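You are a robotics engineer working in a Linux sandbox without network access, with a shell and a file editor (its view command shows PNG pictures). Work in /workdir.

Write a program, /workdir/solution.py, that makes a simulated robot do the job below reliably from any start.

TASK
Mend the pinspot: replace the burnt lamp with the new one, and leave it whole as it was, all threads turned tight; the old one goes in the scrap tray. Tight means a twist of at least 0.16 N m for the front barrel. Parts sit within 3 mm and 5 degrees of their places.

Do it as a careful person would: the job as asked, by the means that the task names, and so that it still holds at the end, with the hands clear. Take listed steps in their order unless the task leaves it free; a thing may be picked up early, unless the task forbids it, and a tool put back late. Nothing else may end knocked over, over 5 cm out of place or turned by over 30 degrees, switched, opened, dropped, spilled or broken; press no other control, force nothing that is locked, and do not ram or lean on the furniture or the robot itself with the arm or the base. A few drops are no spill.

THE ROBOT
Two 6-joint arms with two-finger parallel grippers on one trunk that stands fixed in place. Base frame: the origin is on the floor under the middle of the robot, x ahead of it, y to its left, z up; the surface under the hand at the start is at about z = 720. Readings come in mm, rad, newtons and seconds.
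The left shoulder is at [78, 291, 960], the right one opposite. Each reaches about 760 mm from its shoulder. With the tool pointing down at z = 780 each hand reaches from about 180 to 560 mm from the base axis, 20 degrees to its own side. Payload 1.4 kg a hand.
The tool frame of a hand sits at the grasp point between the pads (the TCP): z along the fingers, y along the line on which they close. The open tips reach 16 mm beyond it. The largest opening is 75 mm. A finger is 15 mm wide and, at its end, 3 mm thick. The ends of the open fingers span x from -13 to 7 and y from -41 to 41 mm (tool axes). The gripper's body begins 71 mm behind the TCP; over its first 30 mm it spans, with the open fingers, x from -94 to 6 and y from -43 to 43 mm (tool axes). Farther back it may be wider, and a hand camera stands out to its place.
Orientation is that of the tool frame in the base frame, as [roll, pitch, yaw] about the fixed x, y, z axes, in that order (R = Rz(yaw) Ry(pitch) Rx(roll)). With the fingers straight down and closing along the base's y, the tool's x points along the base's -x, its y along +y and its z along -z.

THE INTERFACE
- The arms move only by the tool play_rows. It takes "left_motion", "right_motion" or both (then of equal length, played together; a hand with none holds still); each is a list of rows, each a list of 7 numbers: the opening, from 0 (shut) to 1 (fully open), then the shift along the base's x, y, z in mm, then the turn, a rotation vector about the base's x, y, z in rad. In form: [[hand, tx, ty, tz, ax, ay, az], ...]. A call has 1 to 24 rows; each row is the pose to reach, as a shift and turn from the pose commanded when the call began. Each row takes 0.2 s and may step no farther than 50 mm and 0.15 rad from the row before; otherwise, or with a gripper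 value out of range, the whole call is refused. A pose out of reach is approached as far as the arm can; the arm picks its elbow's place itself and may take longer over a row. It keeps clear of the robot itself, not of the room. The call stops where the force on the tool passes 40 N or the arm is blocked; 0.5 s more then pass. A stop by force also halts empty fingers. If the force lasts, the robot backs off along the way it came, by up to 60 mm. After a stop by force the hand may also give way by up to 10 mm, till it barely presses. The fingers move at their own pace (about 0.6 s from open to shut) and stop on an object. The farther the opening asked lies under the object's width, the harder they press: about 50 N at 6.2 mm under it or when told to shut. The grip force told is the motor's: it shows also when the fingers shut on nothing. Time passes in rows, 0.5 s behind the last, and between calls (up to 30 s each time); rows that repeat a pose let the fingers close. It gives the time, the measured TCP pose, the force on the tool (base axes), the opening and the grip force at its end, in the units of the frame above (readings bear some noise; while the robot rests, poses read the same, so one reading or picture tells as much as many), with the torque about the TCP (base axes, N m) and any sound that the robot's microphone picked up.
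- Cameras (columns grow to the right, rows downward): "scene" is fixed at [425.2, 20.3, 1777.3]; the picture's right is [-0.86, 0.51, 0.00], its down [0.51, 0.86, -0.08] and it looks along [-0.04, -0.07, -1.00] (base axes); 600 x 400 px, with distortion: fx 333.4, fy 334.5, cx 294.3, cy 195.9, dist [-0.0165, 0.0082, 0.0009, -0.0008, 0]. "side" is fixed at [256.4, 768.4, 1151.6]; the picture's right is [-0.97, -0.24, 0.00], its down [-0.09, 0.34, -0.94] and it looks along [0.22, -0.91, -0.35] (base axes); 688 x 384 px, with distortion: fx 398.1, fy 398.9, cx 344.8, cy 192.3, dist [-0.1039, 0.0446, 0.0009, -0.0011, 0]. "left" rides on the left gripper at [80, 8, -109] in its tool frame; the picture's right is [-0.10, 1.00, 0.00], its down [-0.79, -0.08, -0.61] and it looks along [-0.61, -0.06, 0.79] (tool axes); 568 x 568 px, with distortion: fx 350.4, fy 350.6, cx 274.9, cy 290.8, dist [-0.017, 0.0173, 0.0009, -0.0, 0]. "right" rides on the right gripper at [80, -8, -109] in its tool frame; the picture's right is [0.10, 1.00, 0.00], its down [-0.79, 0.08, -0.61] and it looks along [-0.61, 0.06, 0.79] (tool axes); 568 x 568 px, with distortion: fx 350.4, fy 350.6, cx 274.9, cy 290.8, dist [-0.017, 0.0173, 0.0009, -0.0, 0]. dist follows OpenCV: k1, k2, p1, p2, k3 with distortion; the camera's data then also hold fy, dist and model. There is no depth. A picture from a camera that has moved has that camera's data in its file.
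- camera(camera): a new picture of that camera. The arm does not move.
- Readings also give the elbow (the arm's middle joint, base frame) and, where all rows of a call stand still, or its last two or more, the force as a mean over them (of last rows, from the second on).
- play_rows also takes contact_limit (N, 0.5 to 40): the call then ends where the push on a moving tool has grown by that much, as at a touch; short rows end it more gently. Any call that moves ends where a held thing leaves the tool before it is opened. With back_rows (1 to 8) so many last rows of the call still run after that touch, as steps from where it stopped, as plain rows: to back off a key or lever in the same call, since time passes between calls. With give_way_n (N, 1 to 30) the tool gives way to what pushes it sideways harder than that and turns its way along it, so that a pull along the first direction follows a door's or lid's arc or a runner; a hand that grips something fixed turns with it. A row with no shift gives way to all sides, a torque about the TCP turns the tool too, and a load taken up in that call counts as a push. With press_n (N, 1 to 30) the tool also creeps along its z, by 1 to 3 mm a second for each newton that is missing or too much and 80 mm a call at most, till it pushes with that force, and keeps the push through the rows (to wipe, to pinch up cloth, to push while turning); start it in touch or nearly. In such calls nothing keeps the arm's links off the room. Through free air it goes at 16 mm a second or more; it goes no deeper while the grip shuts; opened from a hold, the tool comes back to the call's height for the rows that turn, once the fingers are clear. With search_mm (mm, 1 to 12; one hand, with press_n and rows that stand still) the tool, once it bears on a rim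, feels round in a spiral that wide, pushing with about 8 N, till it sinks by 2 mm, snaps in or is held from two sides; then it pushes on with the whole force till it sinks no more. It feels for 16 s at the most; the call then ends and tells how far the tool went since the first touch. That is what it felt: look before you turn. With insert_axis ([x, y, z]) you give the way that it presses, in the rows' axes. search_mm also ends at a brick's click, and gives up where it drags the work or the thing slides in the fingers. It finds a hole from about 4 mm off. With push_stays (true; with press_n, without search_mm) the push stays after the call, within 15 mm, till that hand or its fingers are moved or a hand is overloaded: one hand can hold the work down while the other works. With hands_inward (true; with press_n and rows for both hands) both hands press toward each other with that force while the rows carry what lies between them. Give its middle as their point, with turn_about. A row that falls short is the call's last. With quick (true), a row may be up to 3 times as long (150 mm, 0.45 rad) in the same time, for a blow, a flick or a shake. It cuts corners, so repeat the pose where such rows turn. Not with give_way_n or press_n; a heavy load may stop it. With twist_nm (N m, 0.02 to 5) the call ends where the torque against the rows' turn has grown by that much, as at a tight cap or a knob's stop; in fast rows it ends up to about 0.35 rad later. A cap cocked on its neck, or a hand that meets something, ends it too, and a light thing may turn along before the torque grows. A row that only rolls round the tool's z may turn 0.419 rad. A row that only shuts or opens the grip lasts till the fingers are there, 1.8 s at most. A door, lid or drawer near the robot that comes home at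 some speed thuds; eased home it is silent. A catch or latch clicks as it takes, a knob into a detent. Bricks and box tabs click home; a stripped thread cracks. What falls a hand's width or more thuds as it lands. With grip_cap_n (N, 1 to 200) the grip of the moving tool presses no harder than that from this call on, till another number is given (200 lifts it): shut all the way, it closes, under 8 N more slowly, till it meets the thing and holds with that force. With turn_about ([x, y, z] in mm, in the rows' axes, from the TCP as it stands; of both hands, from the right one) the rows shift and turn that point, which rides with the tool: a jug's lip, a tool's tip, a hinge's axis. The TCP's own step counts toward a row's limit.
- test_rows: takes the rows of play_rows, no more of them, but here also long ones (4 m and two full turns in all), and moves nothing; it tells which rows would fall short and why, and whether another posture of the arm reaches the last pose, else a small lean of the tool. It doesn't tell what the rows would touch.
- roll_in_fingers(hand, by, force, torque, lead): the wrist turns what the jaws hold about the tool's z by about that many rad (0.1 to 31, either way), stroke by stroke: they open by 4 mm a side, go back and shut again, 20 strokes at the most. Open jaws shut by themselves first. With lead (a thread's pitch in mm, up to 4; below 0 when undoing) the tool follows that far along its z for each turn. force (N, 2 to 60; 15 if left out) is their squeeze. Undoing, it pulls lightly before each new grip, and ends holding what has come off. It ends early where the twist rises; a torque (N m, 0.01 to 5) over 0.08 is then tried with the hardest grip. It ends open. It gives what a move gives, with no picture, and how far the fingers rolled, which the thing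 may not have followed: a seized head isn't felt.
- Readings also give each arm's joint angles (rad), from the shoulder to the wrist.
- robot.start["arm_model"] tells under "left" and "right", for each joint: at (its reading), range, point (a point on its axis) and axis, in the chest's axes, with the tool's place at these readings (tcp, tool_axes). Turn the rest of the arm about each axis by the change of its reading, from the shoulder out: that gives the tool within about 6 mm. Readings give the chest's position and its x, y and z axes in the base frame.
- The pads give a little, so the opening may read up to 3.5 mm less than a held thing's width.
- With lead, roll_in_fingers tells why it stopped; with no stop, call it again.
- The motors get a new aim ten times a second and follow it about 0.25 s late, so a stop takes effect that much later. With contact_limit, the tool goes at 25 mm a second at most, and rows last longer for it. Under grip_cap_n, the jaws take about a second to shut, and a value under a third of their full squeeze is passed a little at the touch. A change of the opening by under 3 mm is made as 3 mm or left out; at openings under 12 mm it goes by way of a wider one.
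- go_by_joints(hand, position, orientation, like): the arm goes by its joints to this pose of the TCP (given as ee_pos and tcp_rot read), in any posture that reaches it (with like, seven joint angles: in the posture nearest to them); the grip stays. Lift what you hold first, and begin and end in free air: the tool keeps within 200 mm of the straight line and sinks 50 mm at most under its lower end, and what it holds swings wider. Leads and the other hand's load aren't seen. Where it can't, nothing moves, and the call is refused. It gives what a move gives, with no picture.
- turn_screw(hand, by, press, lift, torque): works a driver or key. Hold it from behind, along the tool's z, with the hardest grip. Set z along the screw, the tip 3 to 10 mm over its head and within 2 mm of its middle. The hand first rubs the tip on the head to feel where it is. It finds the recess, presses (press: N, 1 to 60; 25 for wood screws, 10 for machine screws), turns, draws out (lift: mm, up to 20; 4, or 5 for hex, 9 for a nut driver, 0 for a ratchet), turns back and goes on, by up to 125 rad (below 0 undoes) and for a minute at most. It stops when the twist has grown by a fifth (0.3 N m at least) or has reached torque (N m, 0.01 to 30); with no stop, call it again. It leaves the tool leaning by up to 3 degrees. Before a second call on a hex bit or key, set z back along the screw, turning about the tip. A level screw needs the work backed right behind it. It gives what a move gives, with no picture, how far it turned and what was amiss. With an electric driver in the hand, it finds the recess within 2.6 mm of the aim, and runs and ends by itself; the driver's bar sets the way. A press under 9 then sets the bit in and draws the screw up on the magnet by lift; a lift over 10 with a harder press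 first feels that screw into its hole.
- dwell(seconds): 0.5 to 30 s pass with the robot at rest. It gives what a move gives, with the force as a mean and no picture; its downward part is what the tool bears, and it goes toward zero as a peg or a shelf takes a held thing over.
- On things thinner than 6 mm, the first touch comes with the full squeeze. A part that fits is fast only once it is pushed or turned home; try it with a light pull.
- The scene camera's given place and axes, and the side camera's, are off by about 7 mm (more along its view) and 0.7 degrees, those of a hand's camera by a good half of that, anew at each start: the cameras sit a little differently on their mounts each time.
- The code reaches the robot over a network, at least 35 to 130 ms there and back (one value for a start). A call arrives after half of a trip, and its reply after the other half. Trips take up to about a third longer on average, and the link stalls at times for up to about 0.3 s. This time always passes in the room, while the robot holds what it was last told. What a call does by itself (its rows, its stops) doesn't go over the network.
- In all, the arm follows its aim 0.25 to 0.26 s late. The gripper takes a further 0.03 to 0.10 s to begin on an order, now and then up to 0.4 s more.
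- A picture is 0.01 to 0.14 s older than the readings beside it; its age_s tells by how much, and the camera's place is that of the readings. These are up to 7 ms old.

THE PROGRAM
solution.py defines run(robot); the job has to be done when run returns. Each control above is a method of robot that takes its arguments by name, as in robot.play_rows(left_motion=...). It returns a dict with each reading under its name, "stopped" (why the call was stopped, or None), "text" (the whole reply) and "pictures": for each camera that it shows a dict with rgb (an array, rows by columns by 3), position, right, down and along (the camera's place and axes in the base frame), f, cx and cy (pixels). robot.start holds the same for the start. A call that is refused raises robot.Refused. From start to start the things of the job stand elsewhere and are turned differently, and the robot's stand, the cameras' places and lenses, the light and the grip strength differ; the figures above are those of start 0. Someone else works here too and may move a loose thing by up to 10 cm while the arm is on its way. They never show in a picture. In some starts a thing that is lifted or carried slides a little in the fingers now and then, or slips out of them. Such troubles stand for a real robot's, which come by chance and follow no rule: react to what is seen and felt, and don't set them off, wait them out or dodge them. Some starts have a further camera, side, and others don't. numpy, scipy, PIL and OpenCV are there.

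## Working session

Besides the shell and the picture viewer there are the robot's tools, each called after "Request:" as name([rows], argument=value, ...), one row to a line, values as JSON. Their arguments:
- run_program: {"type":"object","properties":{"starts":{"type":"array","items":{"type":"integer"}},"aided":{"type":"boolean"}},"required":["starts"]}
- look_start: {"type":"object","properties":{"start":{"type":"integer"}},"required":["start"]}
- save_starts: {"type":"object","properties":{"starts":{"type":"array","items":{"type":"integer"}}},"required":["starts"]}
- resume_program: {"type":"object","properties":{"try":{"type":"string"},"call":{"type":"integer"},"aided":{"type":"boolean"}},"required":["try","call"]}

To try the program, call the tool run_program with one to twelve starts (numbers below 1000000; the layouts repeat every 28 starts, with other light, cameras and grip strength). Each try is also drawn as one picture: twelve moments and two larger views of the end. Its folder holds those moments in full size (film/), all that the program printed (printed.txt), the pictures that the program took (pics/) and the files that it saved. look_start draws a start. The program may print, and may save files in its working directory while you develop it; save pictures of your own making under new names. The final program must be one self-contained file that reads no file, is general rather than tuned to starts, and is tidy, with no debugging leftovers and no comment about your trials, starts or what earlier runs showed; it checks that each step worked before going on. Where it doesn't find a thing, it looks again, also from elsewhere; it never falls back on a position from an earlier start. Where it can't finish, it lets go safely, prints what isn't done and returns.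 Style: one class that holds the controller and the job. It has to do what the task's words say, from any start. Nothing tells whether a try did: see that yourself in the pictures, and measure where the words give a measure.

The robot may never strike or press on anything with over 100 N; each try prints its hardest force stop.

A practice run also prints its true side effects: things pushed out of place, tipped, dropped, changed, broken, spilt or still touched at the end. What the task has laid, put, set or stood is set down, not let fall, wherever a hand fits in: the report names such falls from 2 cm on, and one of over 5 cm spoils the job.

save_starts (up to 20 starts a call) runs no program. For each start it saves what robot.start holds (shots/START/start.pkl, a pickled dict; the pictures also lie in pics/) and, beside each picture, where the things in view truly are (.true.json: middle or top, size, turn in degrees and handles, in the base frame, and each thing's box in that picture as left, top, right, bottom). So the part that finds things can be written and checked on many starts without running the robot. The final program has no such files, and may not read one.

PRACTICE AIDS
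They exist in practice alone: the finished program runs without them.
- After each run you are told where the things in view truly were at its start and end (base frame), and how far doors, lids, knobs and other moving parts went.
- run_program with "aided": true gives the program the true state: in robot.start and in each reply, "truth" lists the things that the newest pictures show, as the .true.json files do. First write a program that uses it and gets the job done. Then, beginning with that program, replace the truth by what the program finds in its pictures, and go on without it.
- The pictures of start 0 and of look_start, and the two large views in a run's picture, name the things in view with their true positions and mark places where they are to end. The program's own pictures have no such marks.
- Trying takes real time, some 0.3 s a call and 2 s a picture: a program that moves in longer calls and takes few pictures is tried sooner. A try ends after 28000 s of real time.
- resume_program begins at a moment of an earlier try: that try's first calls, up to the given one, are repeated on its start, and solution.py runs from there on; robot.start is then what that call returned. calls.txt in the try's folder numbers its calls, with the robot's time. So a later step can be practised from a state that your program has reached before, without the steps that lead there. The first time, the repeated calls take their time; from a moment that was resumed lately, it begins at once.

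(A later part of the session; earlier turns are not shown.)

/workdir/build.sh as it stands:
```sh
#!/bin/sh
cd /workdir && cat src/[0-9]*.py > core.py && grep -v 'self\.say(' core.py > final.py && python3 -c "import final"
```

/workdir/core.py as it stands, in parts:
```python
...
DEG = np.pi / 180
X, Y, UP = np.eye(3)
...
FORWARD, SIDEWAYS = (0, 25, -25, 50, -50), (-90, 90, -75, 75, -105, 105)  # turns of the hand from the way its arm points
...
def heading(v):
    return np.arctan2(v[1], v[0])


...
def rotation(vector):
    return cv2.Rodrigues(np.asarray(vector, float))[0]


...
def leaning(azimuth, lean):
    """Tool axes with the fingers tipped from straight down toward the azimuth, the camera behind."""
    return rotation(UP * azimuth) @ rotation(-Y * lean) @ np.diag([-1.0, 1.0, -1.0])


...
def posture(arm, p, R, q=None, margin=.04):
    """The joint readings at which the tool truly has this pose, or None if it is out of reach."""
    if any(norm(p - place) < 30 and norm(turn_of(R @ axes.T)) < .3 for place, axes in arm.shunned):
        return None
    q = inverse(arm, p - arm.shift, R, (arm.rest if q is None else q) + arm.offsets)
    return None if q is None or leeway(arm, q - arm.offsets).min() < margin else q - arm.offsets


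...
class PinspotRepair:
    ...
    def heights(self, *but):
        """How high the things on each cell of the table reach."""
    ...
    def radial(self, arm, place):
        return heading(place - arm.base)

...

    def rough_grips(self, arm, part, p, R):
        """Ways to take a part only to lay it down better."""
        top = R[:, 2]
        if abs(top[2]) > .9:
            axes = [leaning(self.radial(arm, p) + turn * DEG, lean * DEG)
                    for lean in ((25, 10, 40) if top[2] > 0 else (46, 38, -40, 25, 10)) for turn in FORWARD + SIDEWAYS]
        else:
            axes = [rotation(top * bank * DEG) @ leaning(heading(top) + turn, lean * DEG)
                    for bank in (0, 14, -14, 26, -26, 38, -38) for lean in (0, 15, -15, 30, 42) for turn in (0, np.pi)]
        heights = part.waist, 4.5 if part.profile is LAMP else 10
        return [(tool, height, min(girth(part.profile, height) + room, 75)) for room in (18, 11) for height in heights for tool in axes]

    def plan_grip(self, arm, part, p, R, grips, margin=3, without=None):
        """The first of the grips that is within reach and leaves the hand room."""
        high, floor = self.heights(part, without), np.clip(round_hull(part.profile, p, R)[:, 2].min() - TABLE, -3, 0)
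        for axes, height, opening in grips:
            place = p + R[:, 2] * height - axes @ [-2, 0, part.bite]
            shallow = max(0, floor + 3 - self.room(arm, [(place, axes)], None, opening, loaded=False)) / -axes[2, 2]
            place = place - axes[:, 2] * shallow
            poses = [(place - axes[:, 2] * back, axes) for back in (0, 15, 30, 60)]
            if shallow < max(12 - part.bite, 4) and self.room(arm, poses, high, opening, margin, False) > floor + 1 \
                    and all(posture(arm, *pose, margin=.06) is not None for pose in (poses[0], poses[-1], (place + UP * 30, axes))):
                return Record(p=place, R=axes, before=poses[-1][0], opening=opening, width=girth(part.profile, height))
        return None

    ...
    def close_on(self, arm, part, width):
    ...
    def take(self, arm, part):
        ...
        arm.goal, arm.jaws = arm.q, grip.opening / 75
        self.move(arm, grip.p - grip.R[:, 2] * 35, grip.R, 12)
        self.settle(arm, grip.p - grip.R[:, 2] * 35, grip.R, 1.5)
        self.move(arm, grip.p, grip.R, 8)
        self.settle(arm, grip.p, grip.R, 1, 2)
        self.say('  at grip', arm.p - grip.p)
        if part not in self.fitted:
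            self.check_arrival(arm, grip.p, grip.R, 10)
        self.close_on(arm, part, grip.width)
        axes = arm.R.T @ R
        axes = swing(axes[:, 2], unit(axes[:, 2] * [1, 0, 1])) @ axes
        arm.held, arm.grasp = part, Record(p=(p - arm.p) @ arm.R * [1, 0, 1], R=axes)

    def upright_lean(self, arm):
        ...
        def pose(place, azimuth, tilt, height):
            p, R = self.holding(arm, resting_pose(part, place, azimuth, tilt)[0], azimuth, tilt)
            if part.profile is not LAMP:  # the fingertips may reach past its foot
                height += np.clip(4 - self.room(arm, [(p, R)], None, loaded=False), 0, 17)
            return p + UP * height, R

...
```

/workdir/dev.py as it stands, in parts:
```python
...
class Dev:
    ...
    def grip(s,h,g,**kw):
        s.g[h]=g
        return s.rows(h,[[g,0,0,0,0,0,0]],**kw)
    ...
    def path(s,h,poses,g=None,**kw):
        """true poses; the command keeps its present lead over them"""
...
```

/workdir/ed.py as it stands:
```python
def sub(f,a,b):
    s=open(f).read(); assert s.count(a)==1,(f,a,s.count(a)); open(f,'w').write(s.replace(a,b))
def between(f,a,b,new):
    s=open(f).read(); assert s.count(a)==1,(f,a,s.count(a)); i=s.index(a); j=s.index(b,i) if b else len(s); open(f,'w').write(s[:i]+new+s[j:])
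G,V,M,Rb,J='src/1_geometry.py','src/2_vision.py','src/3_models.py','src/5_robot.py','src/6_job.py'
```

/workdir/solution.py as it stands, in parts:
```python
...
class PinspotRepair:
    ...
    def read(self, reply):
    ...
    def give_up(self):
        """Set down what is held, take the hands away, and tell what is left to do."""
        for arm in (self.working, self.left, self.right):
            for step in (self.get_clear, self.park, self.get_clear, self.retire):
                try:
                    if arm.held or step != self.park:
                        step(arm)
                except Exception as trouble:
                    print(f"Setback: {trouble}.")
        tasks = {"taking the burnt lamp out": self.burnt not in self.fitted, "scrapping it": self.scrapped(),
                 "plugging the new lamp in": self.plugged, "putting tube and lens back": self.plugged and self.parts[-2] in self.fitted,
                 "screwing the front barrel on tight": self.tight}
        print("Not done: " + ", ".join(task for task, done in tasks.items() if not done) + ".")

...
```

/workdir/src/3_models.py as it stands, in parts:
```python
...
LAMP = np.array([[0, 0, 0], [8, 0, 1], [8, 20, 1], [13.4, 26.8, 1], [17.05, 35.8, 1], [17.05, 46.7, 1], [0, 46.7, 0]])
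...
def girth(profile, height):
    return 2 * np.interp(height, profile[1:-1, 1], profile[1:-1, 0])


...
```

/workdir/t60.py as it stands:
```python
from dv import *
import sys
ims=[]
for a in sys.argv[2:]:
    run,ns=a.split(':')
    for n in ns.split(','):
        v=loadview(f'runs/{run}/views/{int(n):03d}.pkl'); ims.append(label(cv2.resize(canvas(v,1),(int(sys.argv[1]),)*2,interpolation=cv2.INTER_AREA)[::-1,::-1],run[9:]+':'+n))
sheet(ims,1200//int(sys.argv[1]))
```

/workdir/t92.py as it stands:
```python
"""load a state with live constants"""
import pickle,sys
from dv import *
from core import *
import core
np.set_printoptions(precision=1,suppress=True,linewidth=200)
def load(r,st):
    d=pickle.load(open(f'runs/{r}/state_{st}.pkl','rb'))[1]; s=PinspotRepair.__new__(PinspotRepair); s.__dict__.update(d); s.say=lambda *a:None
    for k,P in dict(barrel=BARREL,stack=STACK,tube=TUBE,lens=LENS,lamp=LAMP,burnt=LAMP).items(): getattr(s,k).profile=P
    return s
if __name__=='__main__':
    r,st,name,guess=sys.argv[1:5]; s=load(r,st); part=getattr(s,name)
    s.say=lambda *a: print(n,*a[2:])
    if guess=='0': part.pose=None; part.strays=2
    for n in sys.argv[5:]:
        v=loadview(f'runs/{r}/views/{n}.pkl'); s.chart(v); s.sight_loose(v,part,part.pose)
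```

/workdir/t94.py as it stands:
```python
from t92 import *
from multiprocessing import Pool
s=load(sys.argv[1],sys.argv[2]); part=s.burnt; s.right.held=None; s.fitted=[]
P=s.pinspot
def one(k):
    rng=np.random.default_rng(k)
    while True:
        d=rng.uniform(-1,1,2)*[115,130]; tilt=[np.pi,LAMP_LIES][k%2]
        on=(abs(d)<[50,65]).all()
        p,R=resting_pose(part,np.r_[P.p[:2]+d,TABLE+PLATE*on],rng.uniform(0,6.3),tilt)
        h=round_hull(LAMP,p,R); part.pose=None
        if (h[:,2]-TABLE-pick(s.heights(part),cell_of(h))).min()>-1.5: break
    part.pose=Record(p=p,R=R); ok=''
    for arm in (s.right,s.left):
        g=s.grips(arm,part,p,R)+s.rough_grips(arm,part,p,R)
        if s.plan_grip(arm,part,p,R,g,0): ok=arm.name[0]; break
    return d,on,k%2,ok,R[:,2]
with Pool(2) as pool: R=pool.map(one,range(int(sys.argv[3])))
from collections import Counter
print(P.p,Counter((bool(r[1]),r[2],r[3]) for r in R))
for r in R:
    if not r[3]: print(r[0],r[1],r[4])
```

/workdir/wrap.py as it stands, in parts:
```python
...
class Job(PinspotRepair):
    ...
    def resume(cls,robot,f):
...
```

View /workdir/v/a.png

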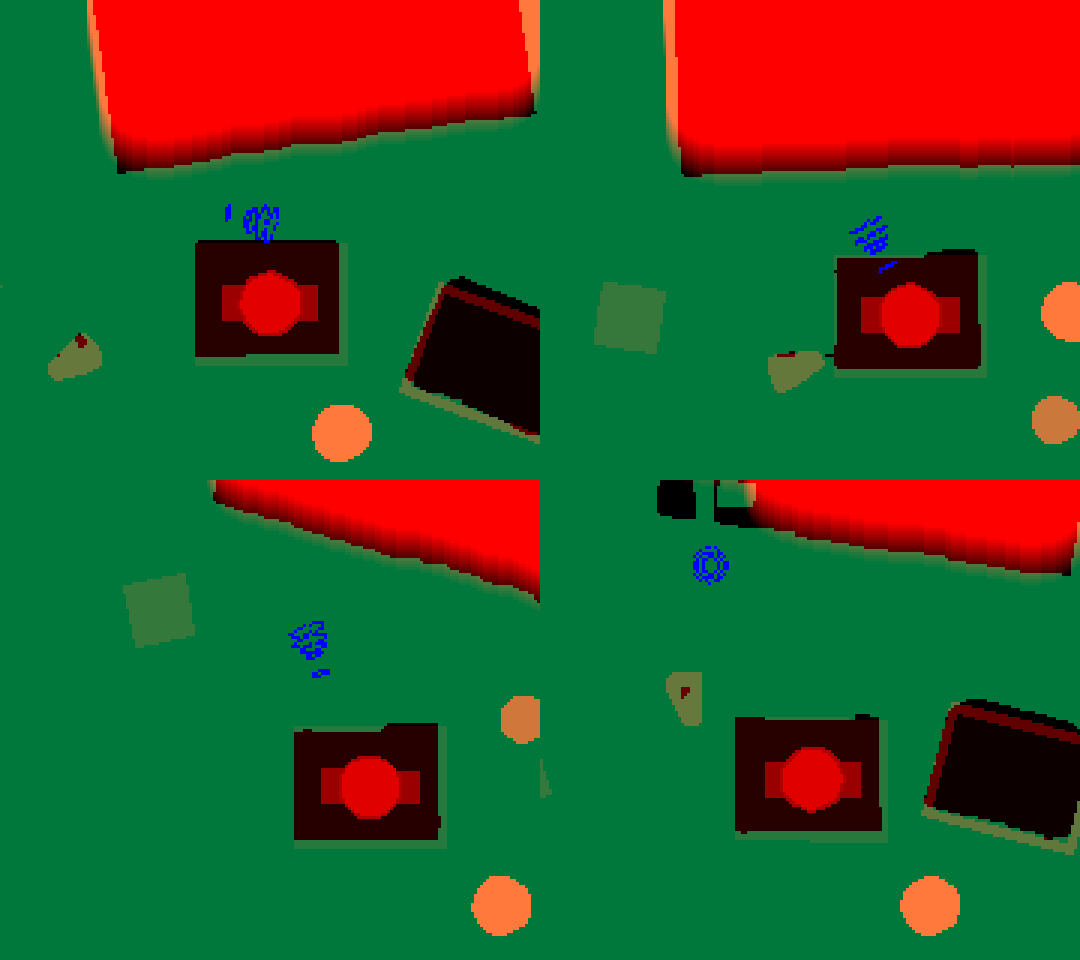

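```bash
cd /workdir; python3 - <<'E'
from ed import *
between(J,'''    def rough_grips(self, arm, part, p, R):''','''    def plan_grip(''','''    def rough_grips(self, arm, part, p, R):
        """Ways to take a part only to lay it down better. A lying lamp that is gripped askew turns square to the pads."""
        top, lamp = R[:, 2], part.profile is LAMP
        if abs(top[2]) > .9:
            ways = [[leaning(self.radial(arm, p) + turn * DEG, lean * DEG)
                     for lean in ((25, 10, 40) if top[2] > 0 else (46, 38, -40, 25, 10)) for turn in FORWARD + SIDEWAYS]]
        else:
            square = [rotation(top * bank * DEG) @ leaning(heading(top) + turn, lean * DEG)
                      for bank in (0, 14, -14, 26, -26, 38, -38) for lean in (0, 15, -15, 30, 42) for turn in (0, np.pi)]
            ways = [rotation(UP * skew * DEG) @ square for skew in ((0, 22, -22, 42, -42) if lamp else (0,))]
        return [(tool, height, min(girth(part.profile, height) + room, 75))
                for tools in ways for room in (18, 11) for height in (part.waist, 4.5 if lamp else 10) for tool in tools]

''')
sub(J,"opening=opening, width=girth(part.profile, height))","opening=opening, height=height)")
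sub(J,"self.close_on(arm, part, grip.width)","self.close_on(arm, part, girth(part.profile, grip.height))")
sub(J,'''        arm.held, arm.grasp = part, Record(p=(p - arm.p) @ arm.R * [1, 0, 1], R=axes)
''','''        between = (p + R[:, 2] * grip.height - arm.p) @ arm.R * [1, 0, 1]
        arm.held, arm.grasp = part, Record(p=between - axes[:, 2] * grip.height, R=axes)
''')
E
./build.sh; cat > t96.py <<'E'
from t92 import *
import os,time
for r in (201,207,209,213):
    f=max(glob.glob(f'runs/088_start{r}/state_*.pkl'),key=os.path.getmtime); s=load(f'088_start{r}',f.split('_')[-1][:-4])
    part=s.lamp if r==209 else s.burnt; p,R=part.pose.p,part.pose.R
    for arm in (s.right,s.left):
        arm.shunned=[]; t=time.time(); G=s.rough_grips(arm,part,p,R); g=s.plan_grip(arm,part,p,R,G) or s.plan_grip(arm,part,p,R,G,0)
        print(r,arm.name,g and (g.height,g.opening,g.R[:,2],round(np.arcsin(g.R[:,1]@R[:,2])/DEG)),round(time.time()-t,1))
        if r==213 and arm is s.left:
            high=s.heights(part)
            for lean in (38,42,46,50):
                for turn in (0,-12,12):
                    T=leaning(s.radial(arm,p)+turn*DEG,lean*DEG); print(lean,turn,bool(s.plan_grip(arm,part,p,R,[(T,4.5,34)],0)),posture(arm,p-UP*4.5-T[:,2]*5,T,margin=.06) is not None,round(s.room(arm,[(p-UP*4.5-T[:,2]*5,T)],high,34,0,False)),end='; ')
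E
python3 t96.py; python3 t94.py 087_start203 233 120
```

```text
201 right None 2.1
201 left (41, np.float64(52.1), array([ 0.1, -0.7, -0.7]), -40) 0.7
207 right None 2.0
207 left (41, np.float64(52.1), array([ 0.5, -0.1, -0.8]), 21) 0.4
209 right (41, np.float64(52.1), array([ 0.5,  0.5, -0.7]), -40) 1.6
209 left (41, np.float64(52.1), array([ 0.5, -0.5, -0.7]), 38) 2.1
213 right None 1.2
213 left None 1.5
38 0 False False 23; 38 -12 False False 30; 38 12 False False 23; 42 0 False False 13; 42 -12 False False 26; 42 12 False False 13; 46 0 False False 3; 46 -12 False False 17; 46 12 False False 3; 50 0 False True -7; 50 -12 True True 8; 50 12 False True -7; [519.8  23.  719.9] Counter({(False, 0, 'r'): 43, (False, 1, 'r'): 39, (False, 1, 'l'): 13, (False, 0, 'l'): 10, (True, 0, 'r'): 6, (True, 1, 'r'): 5, (True, 1, ''): 2, (False, 1, ''): 1, (True, 0, 'l'): 1})
[39.4 33.1] True [ 0.5 -0.8  0.3]
[-44.3 -40.9] True [0.  1.  0.3]
[-98.8 -90.8] False [0.6 0.8 0.3]
```

```bash
cd /workdir; cat > drv3.py <<'E'
import sys,glob; sys.path.insert(0,'/workdir')
from wrap import *
def run(robot):
    out=sys.stdout; sys.stdout=open('log.txt','w',buffering=1)
    k=int(os.getcwd().split('start')[-1].split('_')[0]); f=eval(open('/workdir/resume.txt').read())[k]
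    try:
        j=Job.resume(robot,f); j.drop=None; j.run()
    except Exception as e: traceback.print_exc(file=sys.stdout); print('FAILED',repr(e),file=out)
    for l in open('log.txt'):
        if l.startswith(('The pin','Not done')): print(l.strip(),file=out)
E
echo "{201:'088_start201/state_251.pkl',207:'088_start207/state_224.pkl',209:'088_start209/state_287.pkl'}" > resume.txt; cp drv3.py solution.py
```

```text
(no output)
```

Request:
resume_program(try="088_start201", call=251, aided=true)

```text
start 201: the program ran to its end; ended at 1177 s after 303 calls; force stops 1, the hardest at 40 N; side effects: none; picture: runs/089_start201/film.png
truly, at the start (base frame, mm): amber filter lens middle [505.0, 30.0, 848.0], turned -90.0 degrees; new lamp middle [447.0, 225.0, 733.0], turned 120.0 degrees; front barrel middle [505.0, 30.0, 826.0], turned -90.0 degrees; scrap tray top [445.0, -190.0, 724.0], turned -113.0 degrees; scrap tray middle [445.0, -190.0, 736.0], turned -113.0 degrees; pinspot body middle [505.0, 30.0, 758.0], turned -90.0 degrees; lamp block middle [516.0, 350.0, 729.0], turned -121.0 degrees
truly, at the end (base frame, mm): lens tube middle [505.0, 30.0, 817.0], turned -106.0 degrees; amber filter lens middle [505.0, 30.0, 848.0], turned -104.0 degrees; new lamp middle [505.0, 30.0, 804.0], turned 153.0 degrees; front barrel middle [505.0, 30.0, 826.0], turned -57.0 degrees; burnt lamp middle [447.0, -194.0, 737.0], turned 78.0 degrees; scrap tray top [445.0, -191.0, 724.0], turned -113.0 degrees; lamp block middle [516.0, 350.0, 729.0], turned -121.0 degrees; scrap tray middle [445.0, -191.0, 736.0], turned -113.0 degrees
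The pinspot is mended.
```

Request:
resume_program(try="088_start207", call=224, aided=true)

```text
start 207: the program ran to its end; ended at 1098 s after 287 calls; force stops 0; side effects: none; picture: runs/090_start207/film.png
truly, at the start (base frame, mm): amber filter lens middle [505.0, -70.0, 848.0], turned -90.0 degrees; new lamp middle [455.0, 43.0, 733.0], turned -106.0 degrees; front barrel middle [505.0, -70.0, 826.0], turned -90.0 degrees; scrap tray top [441.0, -392.0, 724.0], turned -61.0 degrees; scrap tray middle [441.0, -392.0, 736.0], turned -61.0 degrees; pinspot body middle [505.0, -70.0, 758.0], turned -90.0 degrees; lamp block middle [504.0, 214.0, 729.0], turned -99.0 degrees
truly, at the end (base frame, mm): amber filter lens middle [504.0, -70.0, 848.0], turned -92.0 degrees; new lamp middle [505.0, -70.0, 804.0], turned 132.0 degrees; front barrel middle [505.0, -70.0, 826.0], turned -138.0 degrees; burnt lamp middle [441.0, -397.0, 738.0], turned -88.0 degrees; scrap tray top [441.0, -392.0, 724.0], turned -61.0 degrees; scrap tray middle [441.0, -392.0, 736.0], turned -61.0 degrees; lamp block middle [504.0, 214.0, 729.0], turned -99.0 degrees
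The pinspot is mended.
```

Request:
resume_program(try="088_start209", call=287, aided=true)

```text
start 209: the program ran to its end; ended at 1169 s after 267 calls; force stops 0; side effects: none; picture: runs/091_start209/film.png
truly, at the start (base frame, mm): amber filter lens middle [505.0, -70.0, 848.0], turned -90.0 degrees; new lamp middle [377.0, 82.0, 734.0], turned -5.0 degrees; front barrel middle [505.0, -70.0, 826.0], turned -90.0 degrees; scrap tray top [450.0, -357.0, 724.0], turned -88.0 degrees; scrap tray middle [450.0, -357.0, 736.0], turned -88.0 degrees; pinspot body middle [505.0, -70.0, 758.0], turned -90.0 degrees
truly, at the end (base frame, mm): lens tube middle [505.0, -69.0, 817.0], turned -103.0 degrees; amber filter lens middle [505.0, -70.0, 848.0], turned -108.0 degrees; new lamp middle [505.0, -70.0, 804.0], turned -13.0 degrees; front barrel middle [505.0, -70.0, 826.0], turned -73.0 degrees; burnt lamp middle [450.0, -357.0, 738.0], turned -175.0 degrees; scrap tray top [450.0, -357.0, 724.0], turned -88.0 degrees; scrap tray middle [450.0, -357.0, 736.0], turned -88.0 degrees
The pinspot is mended.
```

```bash
cd /workdir; cp cand_086.py solution.py; for r in $(ls -dt runs/* | head -3); do echo == $r; grep -v "lower\|stroke\|tighten\|line up\|plug\|pull" $r/log.txt | head -24 | cut -c1-160; done
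```

```text
== runs/091_start209
[289 t640 c5]   loose new lamp (array([637.3, -13. , 732.4]), array([0.9, 0.3, 0.3]), 0.82, np.float64(1.31))
[291 t645 c7]   loose new lamp (array([636.5, -15.1, 733.7]), array([0.9, 0.3, 0.3]), 0.81, np.float64(1.24))
[293 t651 c10]   loose new lamp (array([637.5, -12.4, 732.6]), array([0.9, 0.3, 0.3]), 0.85, np.float64(1.45))
[298 t664 c12]   at grip [ 0.5 -0.8 -0.4]
[300 t668 c12] state [] held ['new lamp', None] scrapped True tight False
[303 t678 c13]   grasp 0.48 [ 28.2  -0.5 -26.4] [-38.2  -0.2  42.7] SLID
[305 t684 c13]   at spot [ 1.7  0.5 10.9]
[309 t690 c14]   loose new lamp (array([394.8,  70. , 732.7]), array([ 0.2, -0.9,  0.2]), 0.76, np.float64(1.31))
[309 t690 c14] state [] held [None, None] scrapped True tight False
[311 t696 c14]   loose new lamp (array([396.2,  69.6, 732.1]), array([ 0.2, -0.9,  0.2]), 0.78, np.float64(1.54))
[314 t703 c15]   at grip [-0.4  0.2  1.1]
[316 t707 c15] state [] held ['new lamp', None] scrapped True tight False
[318 t711 c15]   grasp 0.91 [37.9  0.3 16.1] [-55.2  -0.4 -15.4] 
[320 t717 c15]   at spot [ 0.1 -0.6 -1.7]
[324 t722 c15]   loose new lamp (array([386.3,  69.5, 732.5]), array([-0.6, -0.8,  0.3]), 0.85, np.float64(1.64))
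[324 t722 c15] state [] held [None, None] scrapped True tight False
[326 t725 c16]   loose new lamp (array([386.3,  69.3, 732.9]), array([-0.6, -0.8,  0.3]), 0.64, np.float64(1.39))
[329 t732 c16]   at grip [-0.8  0.4 -0.4]
[331 t736 c16] state [] held ['new lamp', None] scrapped True tight False
[337 t749 c17]   side 0.75 168 [-2.  -0.3 -0.5]
[337 t749 c17]   grasp 0.73 [30.9  0.3 30.3] [-42.   -0.2 -39. ] 
[340 t752 c18]   side 0.75 168 [-1.8  0.2 -0.6]
[340 t752 c18]   grasp 0.74 [30.8  0.4 30.7] [-40.7  -0.5 -40.3] 
[355 t776 c18]   side 0.71 132 [-0.6  0.5 -1.3]
== runs/090_start207
[224 t497 c6] 
Setback: the right hand finds no way to grip the burnt lamp.
[231 t519 c7]   loose burnt lamp (array([562.3, -40. , 737.7]), array([ 0.9,  0.5, -0.1]), 0.8, np.float64(1.23))
[239 t533 c8]   at grip [ 0.3 -0.7  1.3]
[241 t537 c8] state [] held ['burnt lamp', None] scrapped False tight False
[244 t545 c9]   grasp 0.42 [ 24.9   0.4 -21.3] [-39.    0.2  42. ] SLID
[246 t552 c9]   at spot [6.6 0.4 9.7]
[250 t557 c10]   loose burnt lamp None
[250 t557 c10] state [] held [None, None] scrapped False tight False
[254 t570 c11]   fell back? 0.22 17 7.0 0.69
[256 t573 c16]   loose burnt lamp (array([361.3,   5.7, 730.2]), array([ 0.9, -0.4,  0.2]), 0.67, np.float64(1.38))
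[258 t582 c17]   loose burnt lamp (array([359.1,   9.9, 732. ]), array([ 0.8, -0.5,  0.3]), 0.79, np.float64(1.58))
[258 t582 c17] state [] held [None, None] scrapped False tight False
[260 t587 c18]   loose burnt lamp (array([359.4,   6.3, 733.1]), array([ 0.8, -0.5,  0.2]), 0.72, np.float64(1.57))
[264 t595 c18]   at grip [-0.7 -0.7 -3. ]
[266 t599 c18] state [] held [None, 'burnt lamp'] scrapped False tight False
[271 t612 c19]   grasp 0.7 [38.5  0.7 11.5] [-55.9  -0.8 -12.6] 
[273 t618 c19]   at spot [ 1.3 -0.5 -1.4]
[277 t623 c20]   loose burnt lamp (array([ 429.5, -401.2,  736.3]), array([0.9, 0.2, 0.2]), 0.89, np.float64(1.7))
[279 t626 c20]   loose burnt lamp (array([ 430. , -404.6,  734.1]), array([0.9, 0.2, 0.2]), 0.83, np.float64(1.49))
[279 t626 c20]   scrapped (array([ 408.1, -410.2,  728.3]), np.float64(1.49)) True
[279 t626 c20] state [] held [None, None] scrapped True tight False
[282 t635 c21]   loose new lamp (array([440.7,  39.6, 731.9]), array([-0.3,  0.9,  0.3]), 0.83, np.float64(1.65))
[284 t641 c21]   at grip [ 0.5 -0.5  1. ]
== runs/089_start201
[251 t553 c4] 
Setback: the right hand finds no way to grip the burnt lamp.
[260 t578 c7]   loose burnt lamp (array([585. ,  45.6, 734.2]), array([-0.3, -0.9,  0.3]), 0.87, np.float64(1.58))
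[264 t588 c8]   at grip [ 0.3  0.7 -0.3]
[266 t592 c8] state [] held ['burnt lamp', None] scrapped False tight False
[269 t602 c10]   grasp 0.44 [ 22.5   0.  -20.4] [-36.9  -0.   43.9] SLID
[271 t607 c10] 
Setback: the left arm was stopped in row 8 (left hand): the force on the tool passed its limit at 40 N (the readings are from after the stop); the commanded pos
[276 t620 c13]   grasp 0.33 [ 22.5   0.  -20.4] [-36.9  -0.   43.9] 
[278 t625 c13]   at spot [-0.  -0.5 -1.6]
[282 t630 c17]   loose burnt lamp (array([376.8, 192.7, 732.3]), array([-0.2, -0.9,  0.3]), 0.79, np.float64(1.54))
[282 t630 c17] state [] held [None, None] scrapped False tight False
[286 t647 c18]   loose burnt lamp (array([376.9, 193.2, 735. ]), array([-0.2, -0.9,  0.3]), 0.85, np.float64(1.58))
[292 t658 c18]   at grip [ 0.9  0.5 -1.9]
[294 t662 c18] state [] held [None, 'burnt lamp'] scrapped False tight False
[299 t675 c20]   grasp 0.95 [-33.4   0.2  30.5] [ 41.5  -0.  -39.5] 
[301 t680 c20]   at spot [ 2.7 -0.2 -1.9]
[305 t685 c20]   loose burnt lamp (array([ 446.9, -198.7,  735.7]), array([-0.9,  0.2,  0.3]), 0.92, np.float64(1.77))
[307 t689 c21]   loose burnt lamp (array([ 447.4, -199.5,  733.7]), array([-0.9,  0.2,  0.3]), 0.89, np.float64(1.46))
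[307 t689 c21]   scrapped (array([ 469.3, -204.9,  727.7]), np.float64(1.46)) True
[307 t689 c21] state [] held [None, None] scrapped True tight False
[310 t698 c22]   loose new lamp (array([444.1, 225.3, 734.8]), array([ 0.5, -0.8,  0.3]), 0.78, np.float64(1.52))
[316 t709 c22]   at grip [-0.1  0.3 -0.3]
[318 t713 c22] state [] held ['new lamp', None] scrapped True tight False
```

```bash
cd /workdir; ./build.sh; cp final.py solution.py; cp final.py cand_092.py; rm -rf src_ctx13; cp -r src src_ctx13; grep -n "say\b\|open(\|truth\|pickle\|traceback" solution.py; python3 -m pyflakes solution.py 2>&1 | head; awk 'length>150' solution.py | wc -l; diff cand_086.py solution.py | grep -c '^[<>]'; python3 t60.py 400 089_start201:269,276 090_start207:244
```

```text
python3.13: No module named pyflakes
1
115
```

View /workdir/v/a.png

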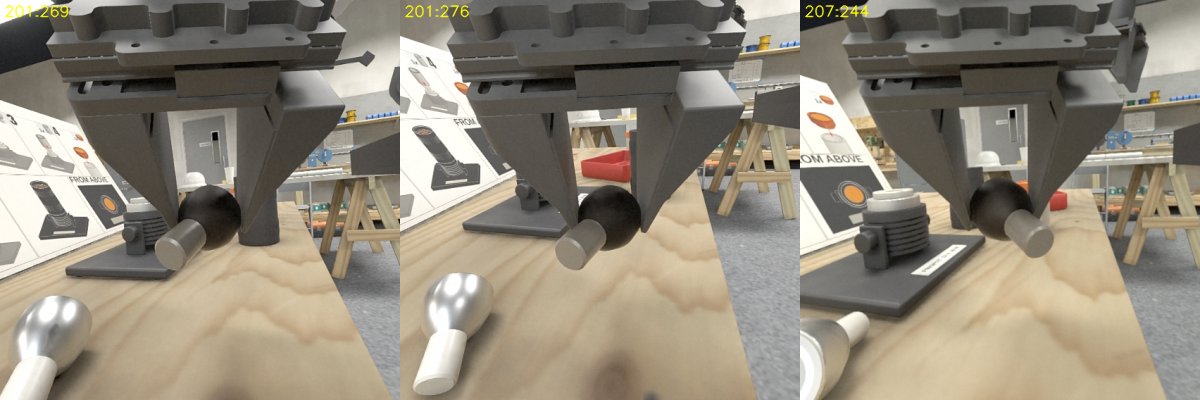

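```bash
cd /workdir; python3 - <<'E'
from ed import *
sub(J,"A lying lamp that is gripped askew turns square to the pads.","A lying lamp may be gripped askew for that.")
E
./build.sh; cp final.py solution.py; cp final.py cand_092.py; for r in runs/089_start201 runs/090_start207 runs/091_start209 runs/088_start{180,201,203,207,208,213} runs/086_start{180,181,182,191}; do echo $r $(stat -c %y $r/solution.py | cut -c12-19) $(stat -c %y $r/film.png | cut -c12-19); done; uptime
```

```text
runs/089_start201 09:50:22 00:00:00
runs/090_start207 10:18:37 00:00:00
runs/091_start209 10:42:01 00:00:00
runs/088_start180 09:17:18 00:00:00
runs/088_start201 09:16:58 00:00:00
runs/088_start203 09:16:58 00:00:00
runs/088_start207 09:16:59 00:00:00
runs/088_start208 09:17:20 00:00:00
runs/088_start213 09:17:41 00:00:00
runs/086_start180 07:22:18 00:00:00
runs/086_start181 07:22:18 00:00:00
runs/086_start182 07:22:36 00:00:00
runs/086_start191 07:22:53 00:00:00
 14:28:19 up 1 day, 11:04,  0 users,  load average: 0.01, 0.02, 0.00
```

```bash
cd /workdir; cp cand_086.py solution.py; cmp solution.py runs/086_start191/solution.py && echo "identical to the file of run 086"; python3 -c "import solution; print(solution.run)"; grep -c "self.say\|open(\|truth\|pickle" solution.py; grep -l "The pinspot is mended" runs/086_start*/printed.txt | wc -l; grep -c Setback runs/086_start*/printed.txt | sed 's/runs.086_start//;s/.printed.txt//' | tr '\n' ' '
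```

```text
identical to the file of run 086
<function run at 0x7fccc8d5b920>
0
11
180:16 181:0 182:0 183:0 184:0 185:0 186:0 187:0 188:0 189:0 190:0 191:0 
```

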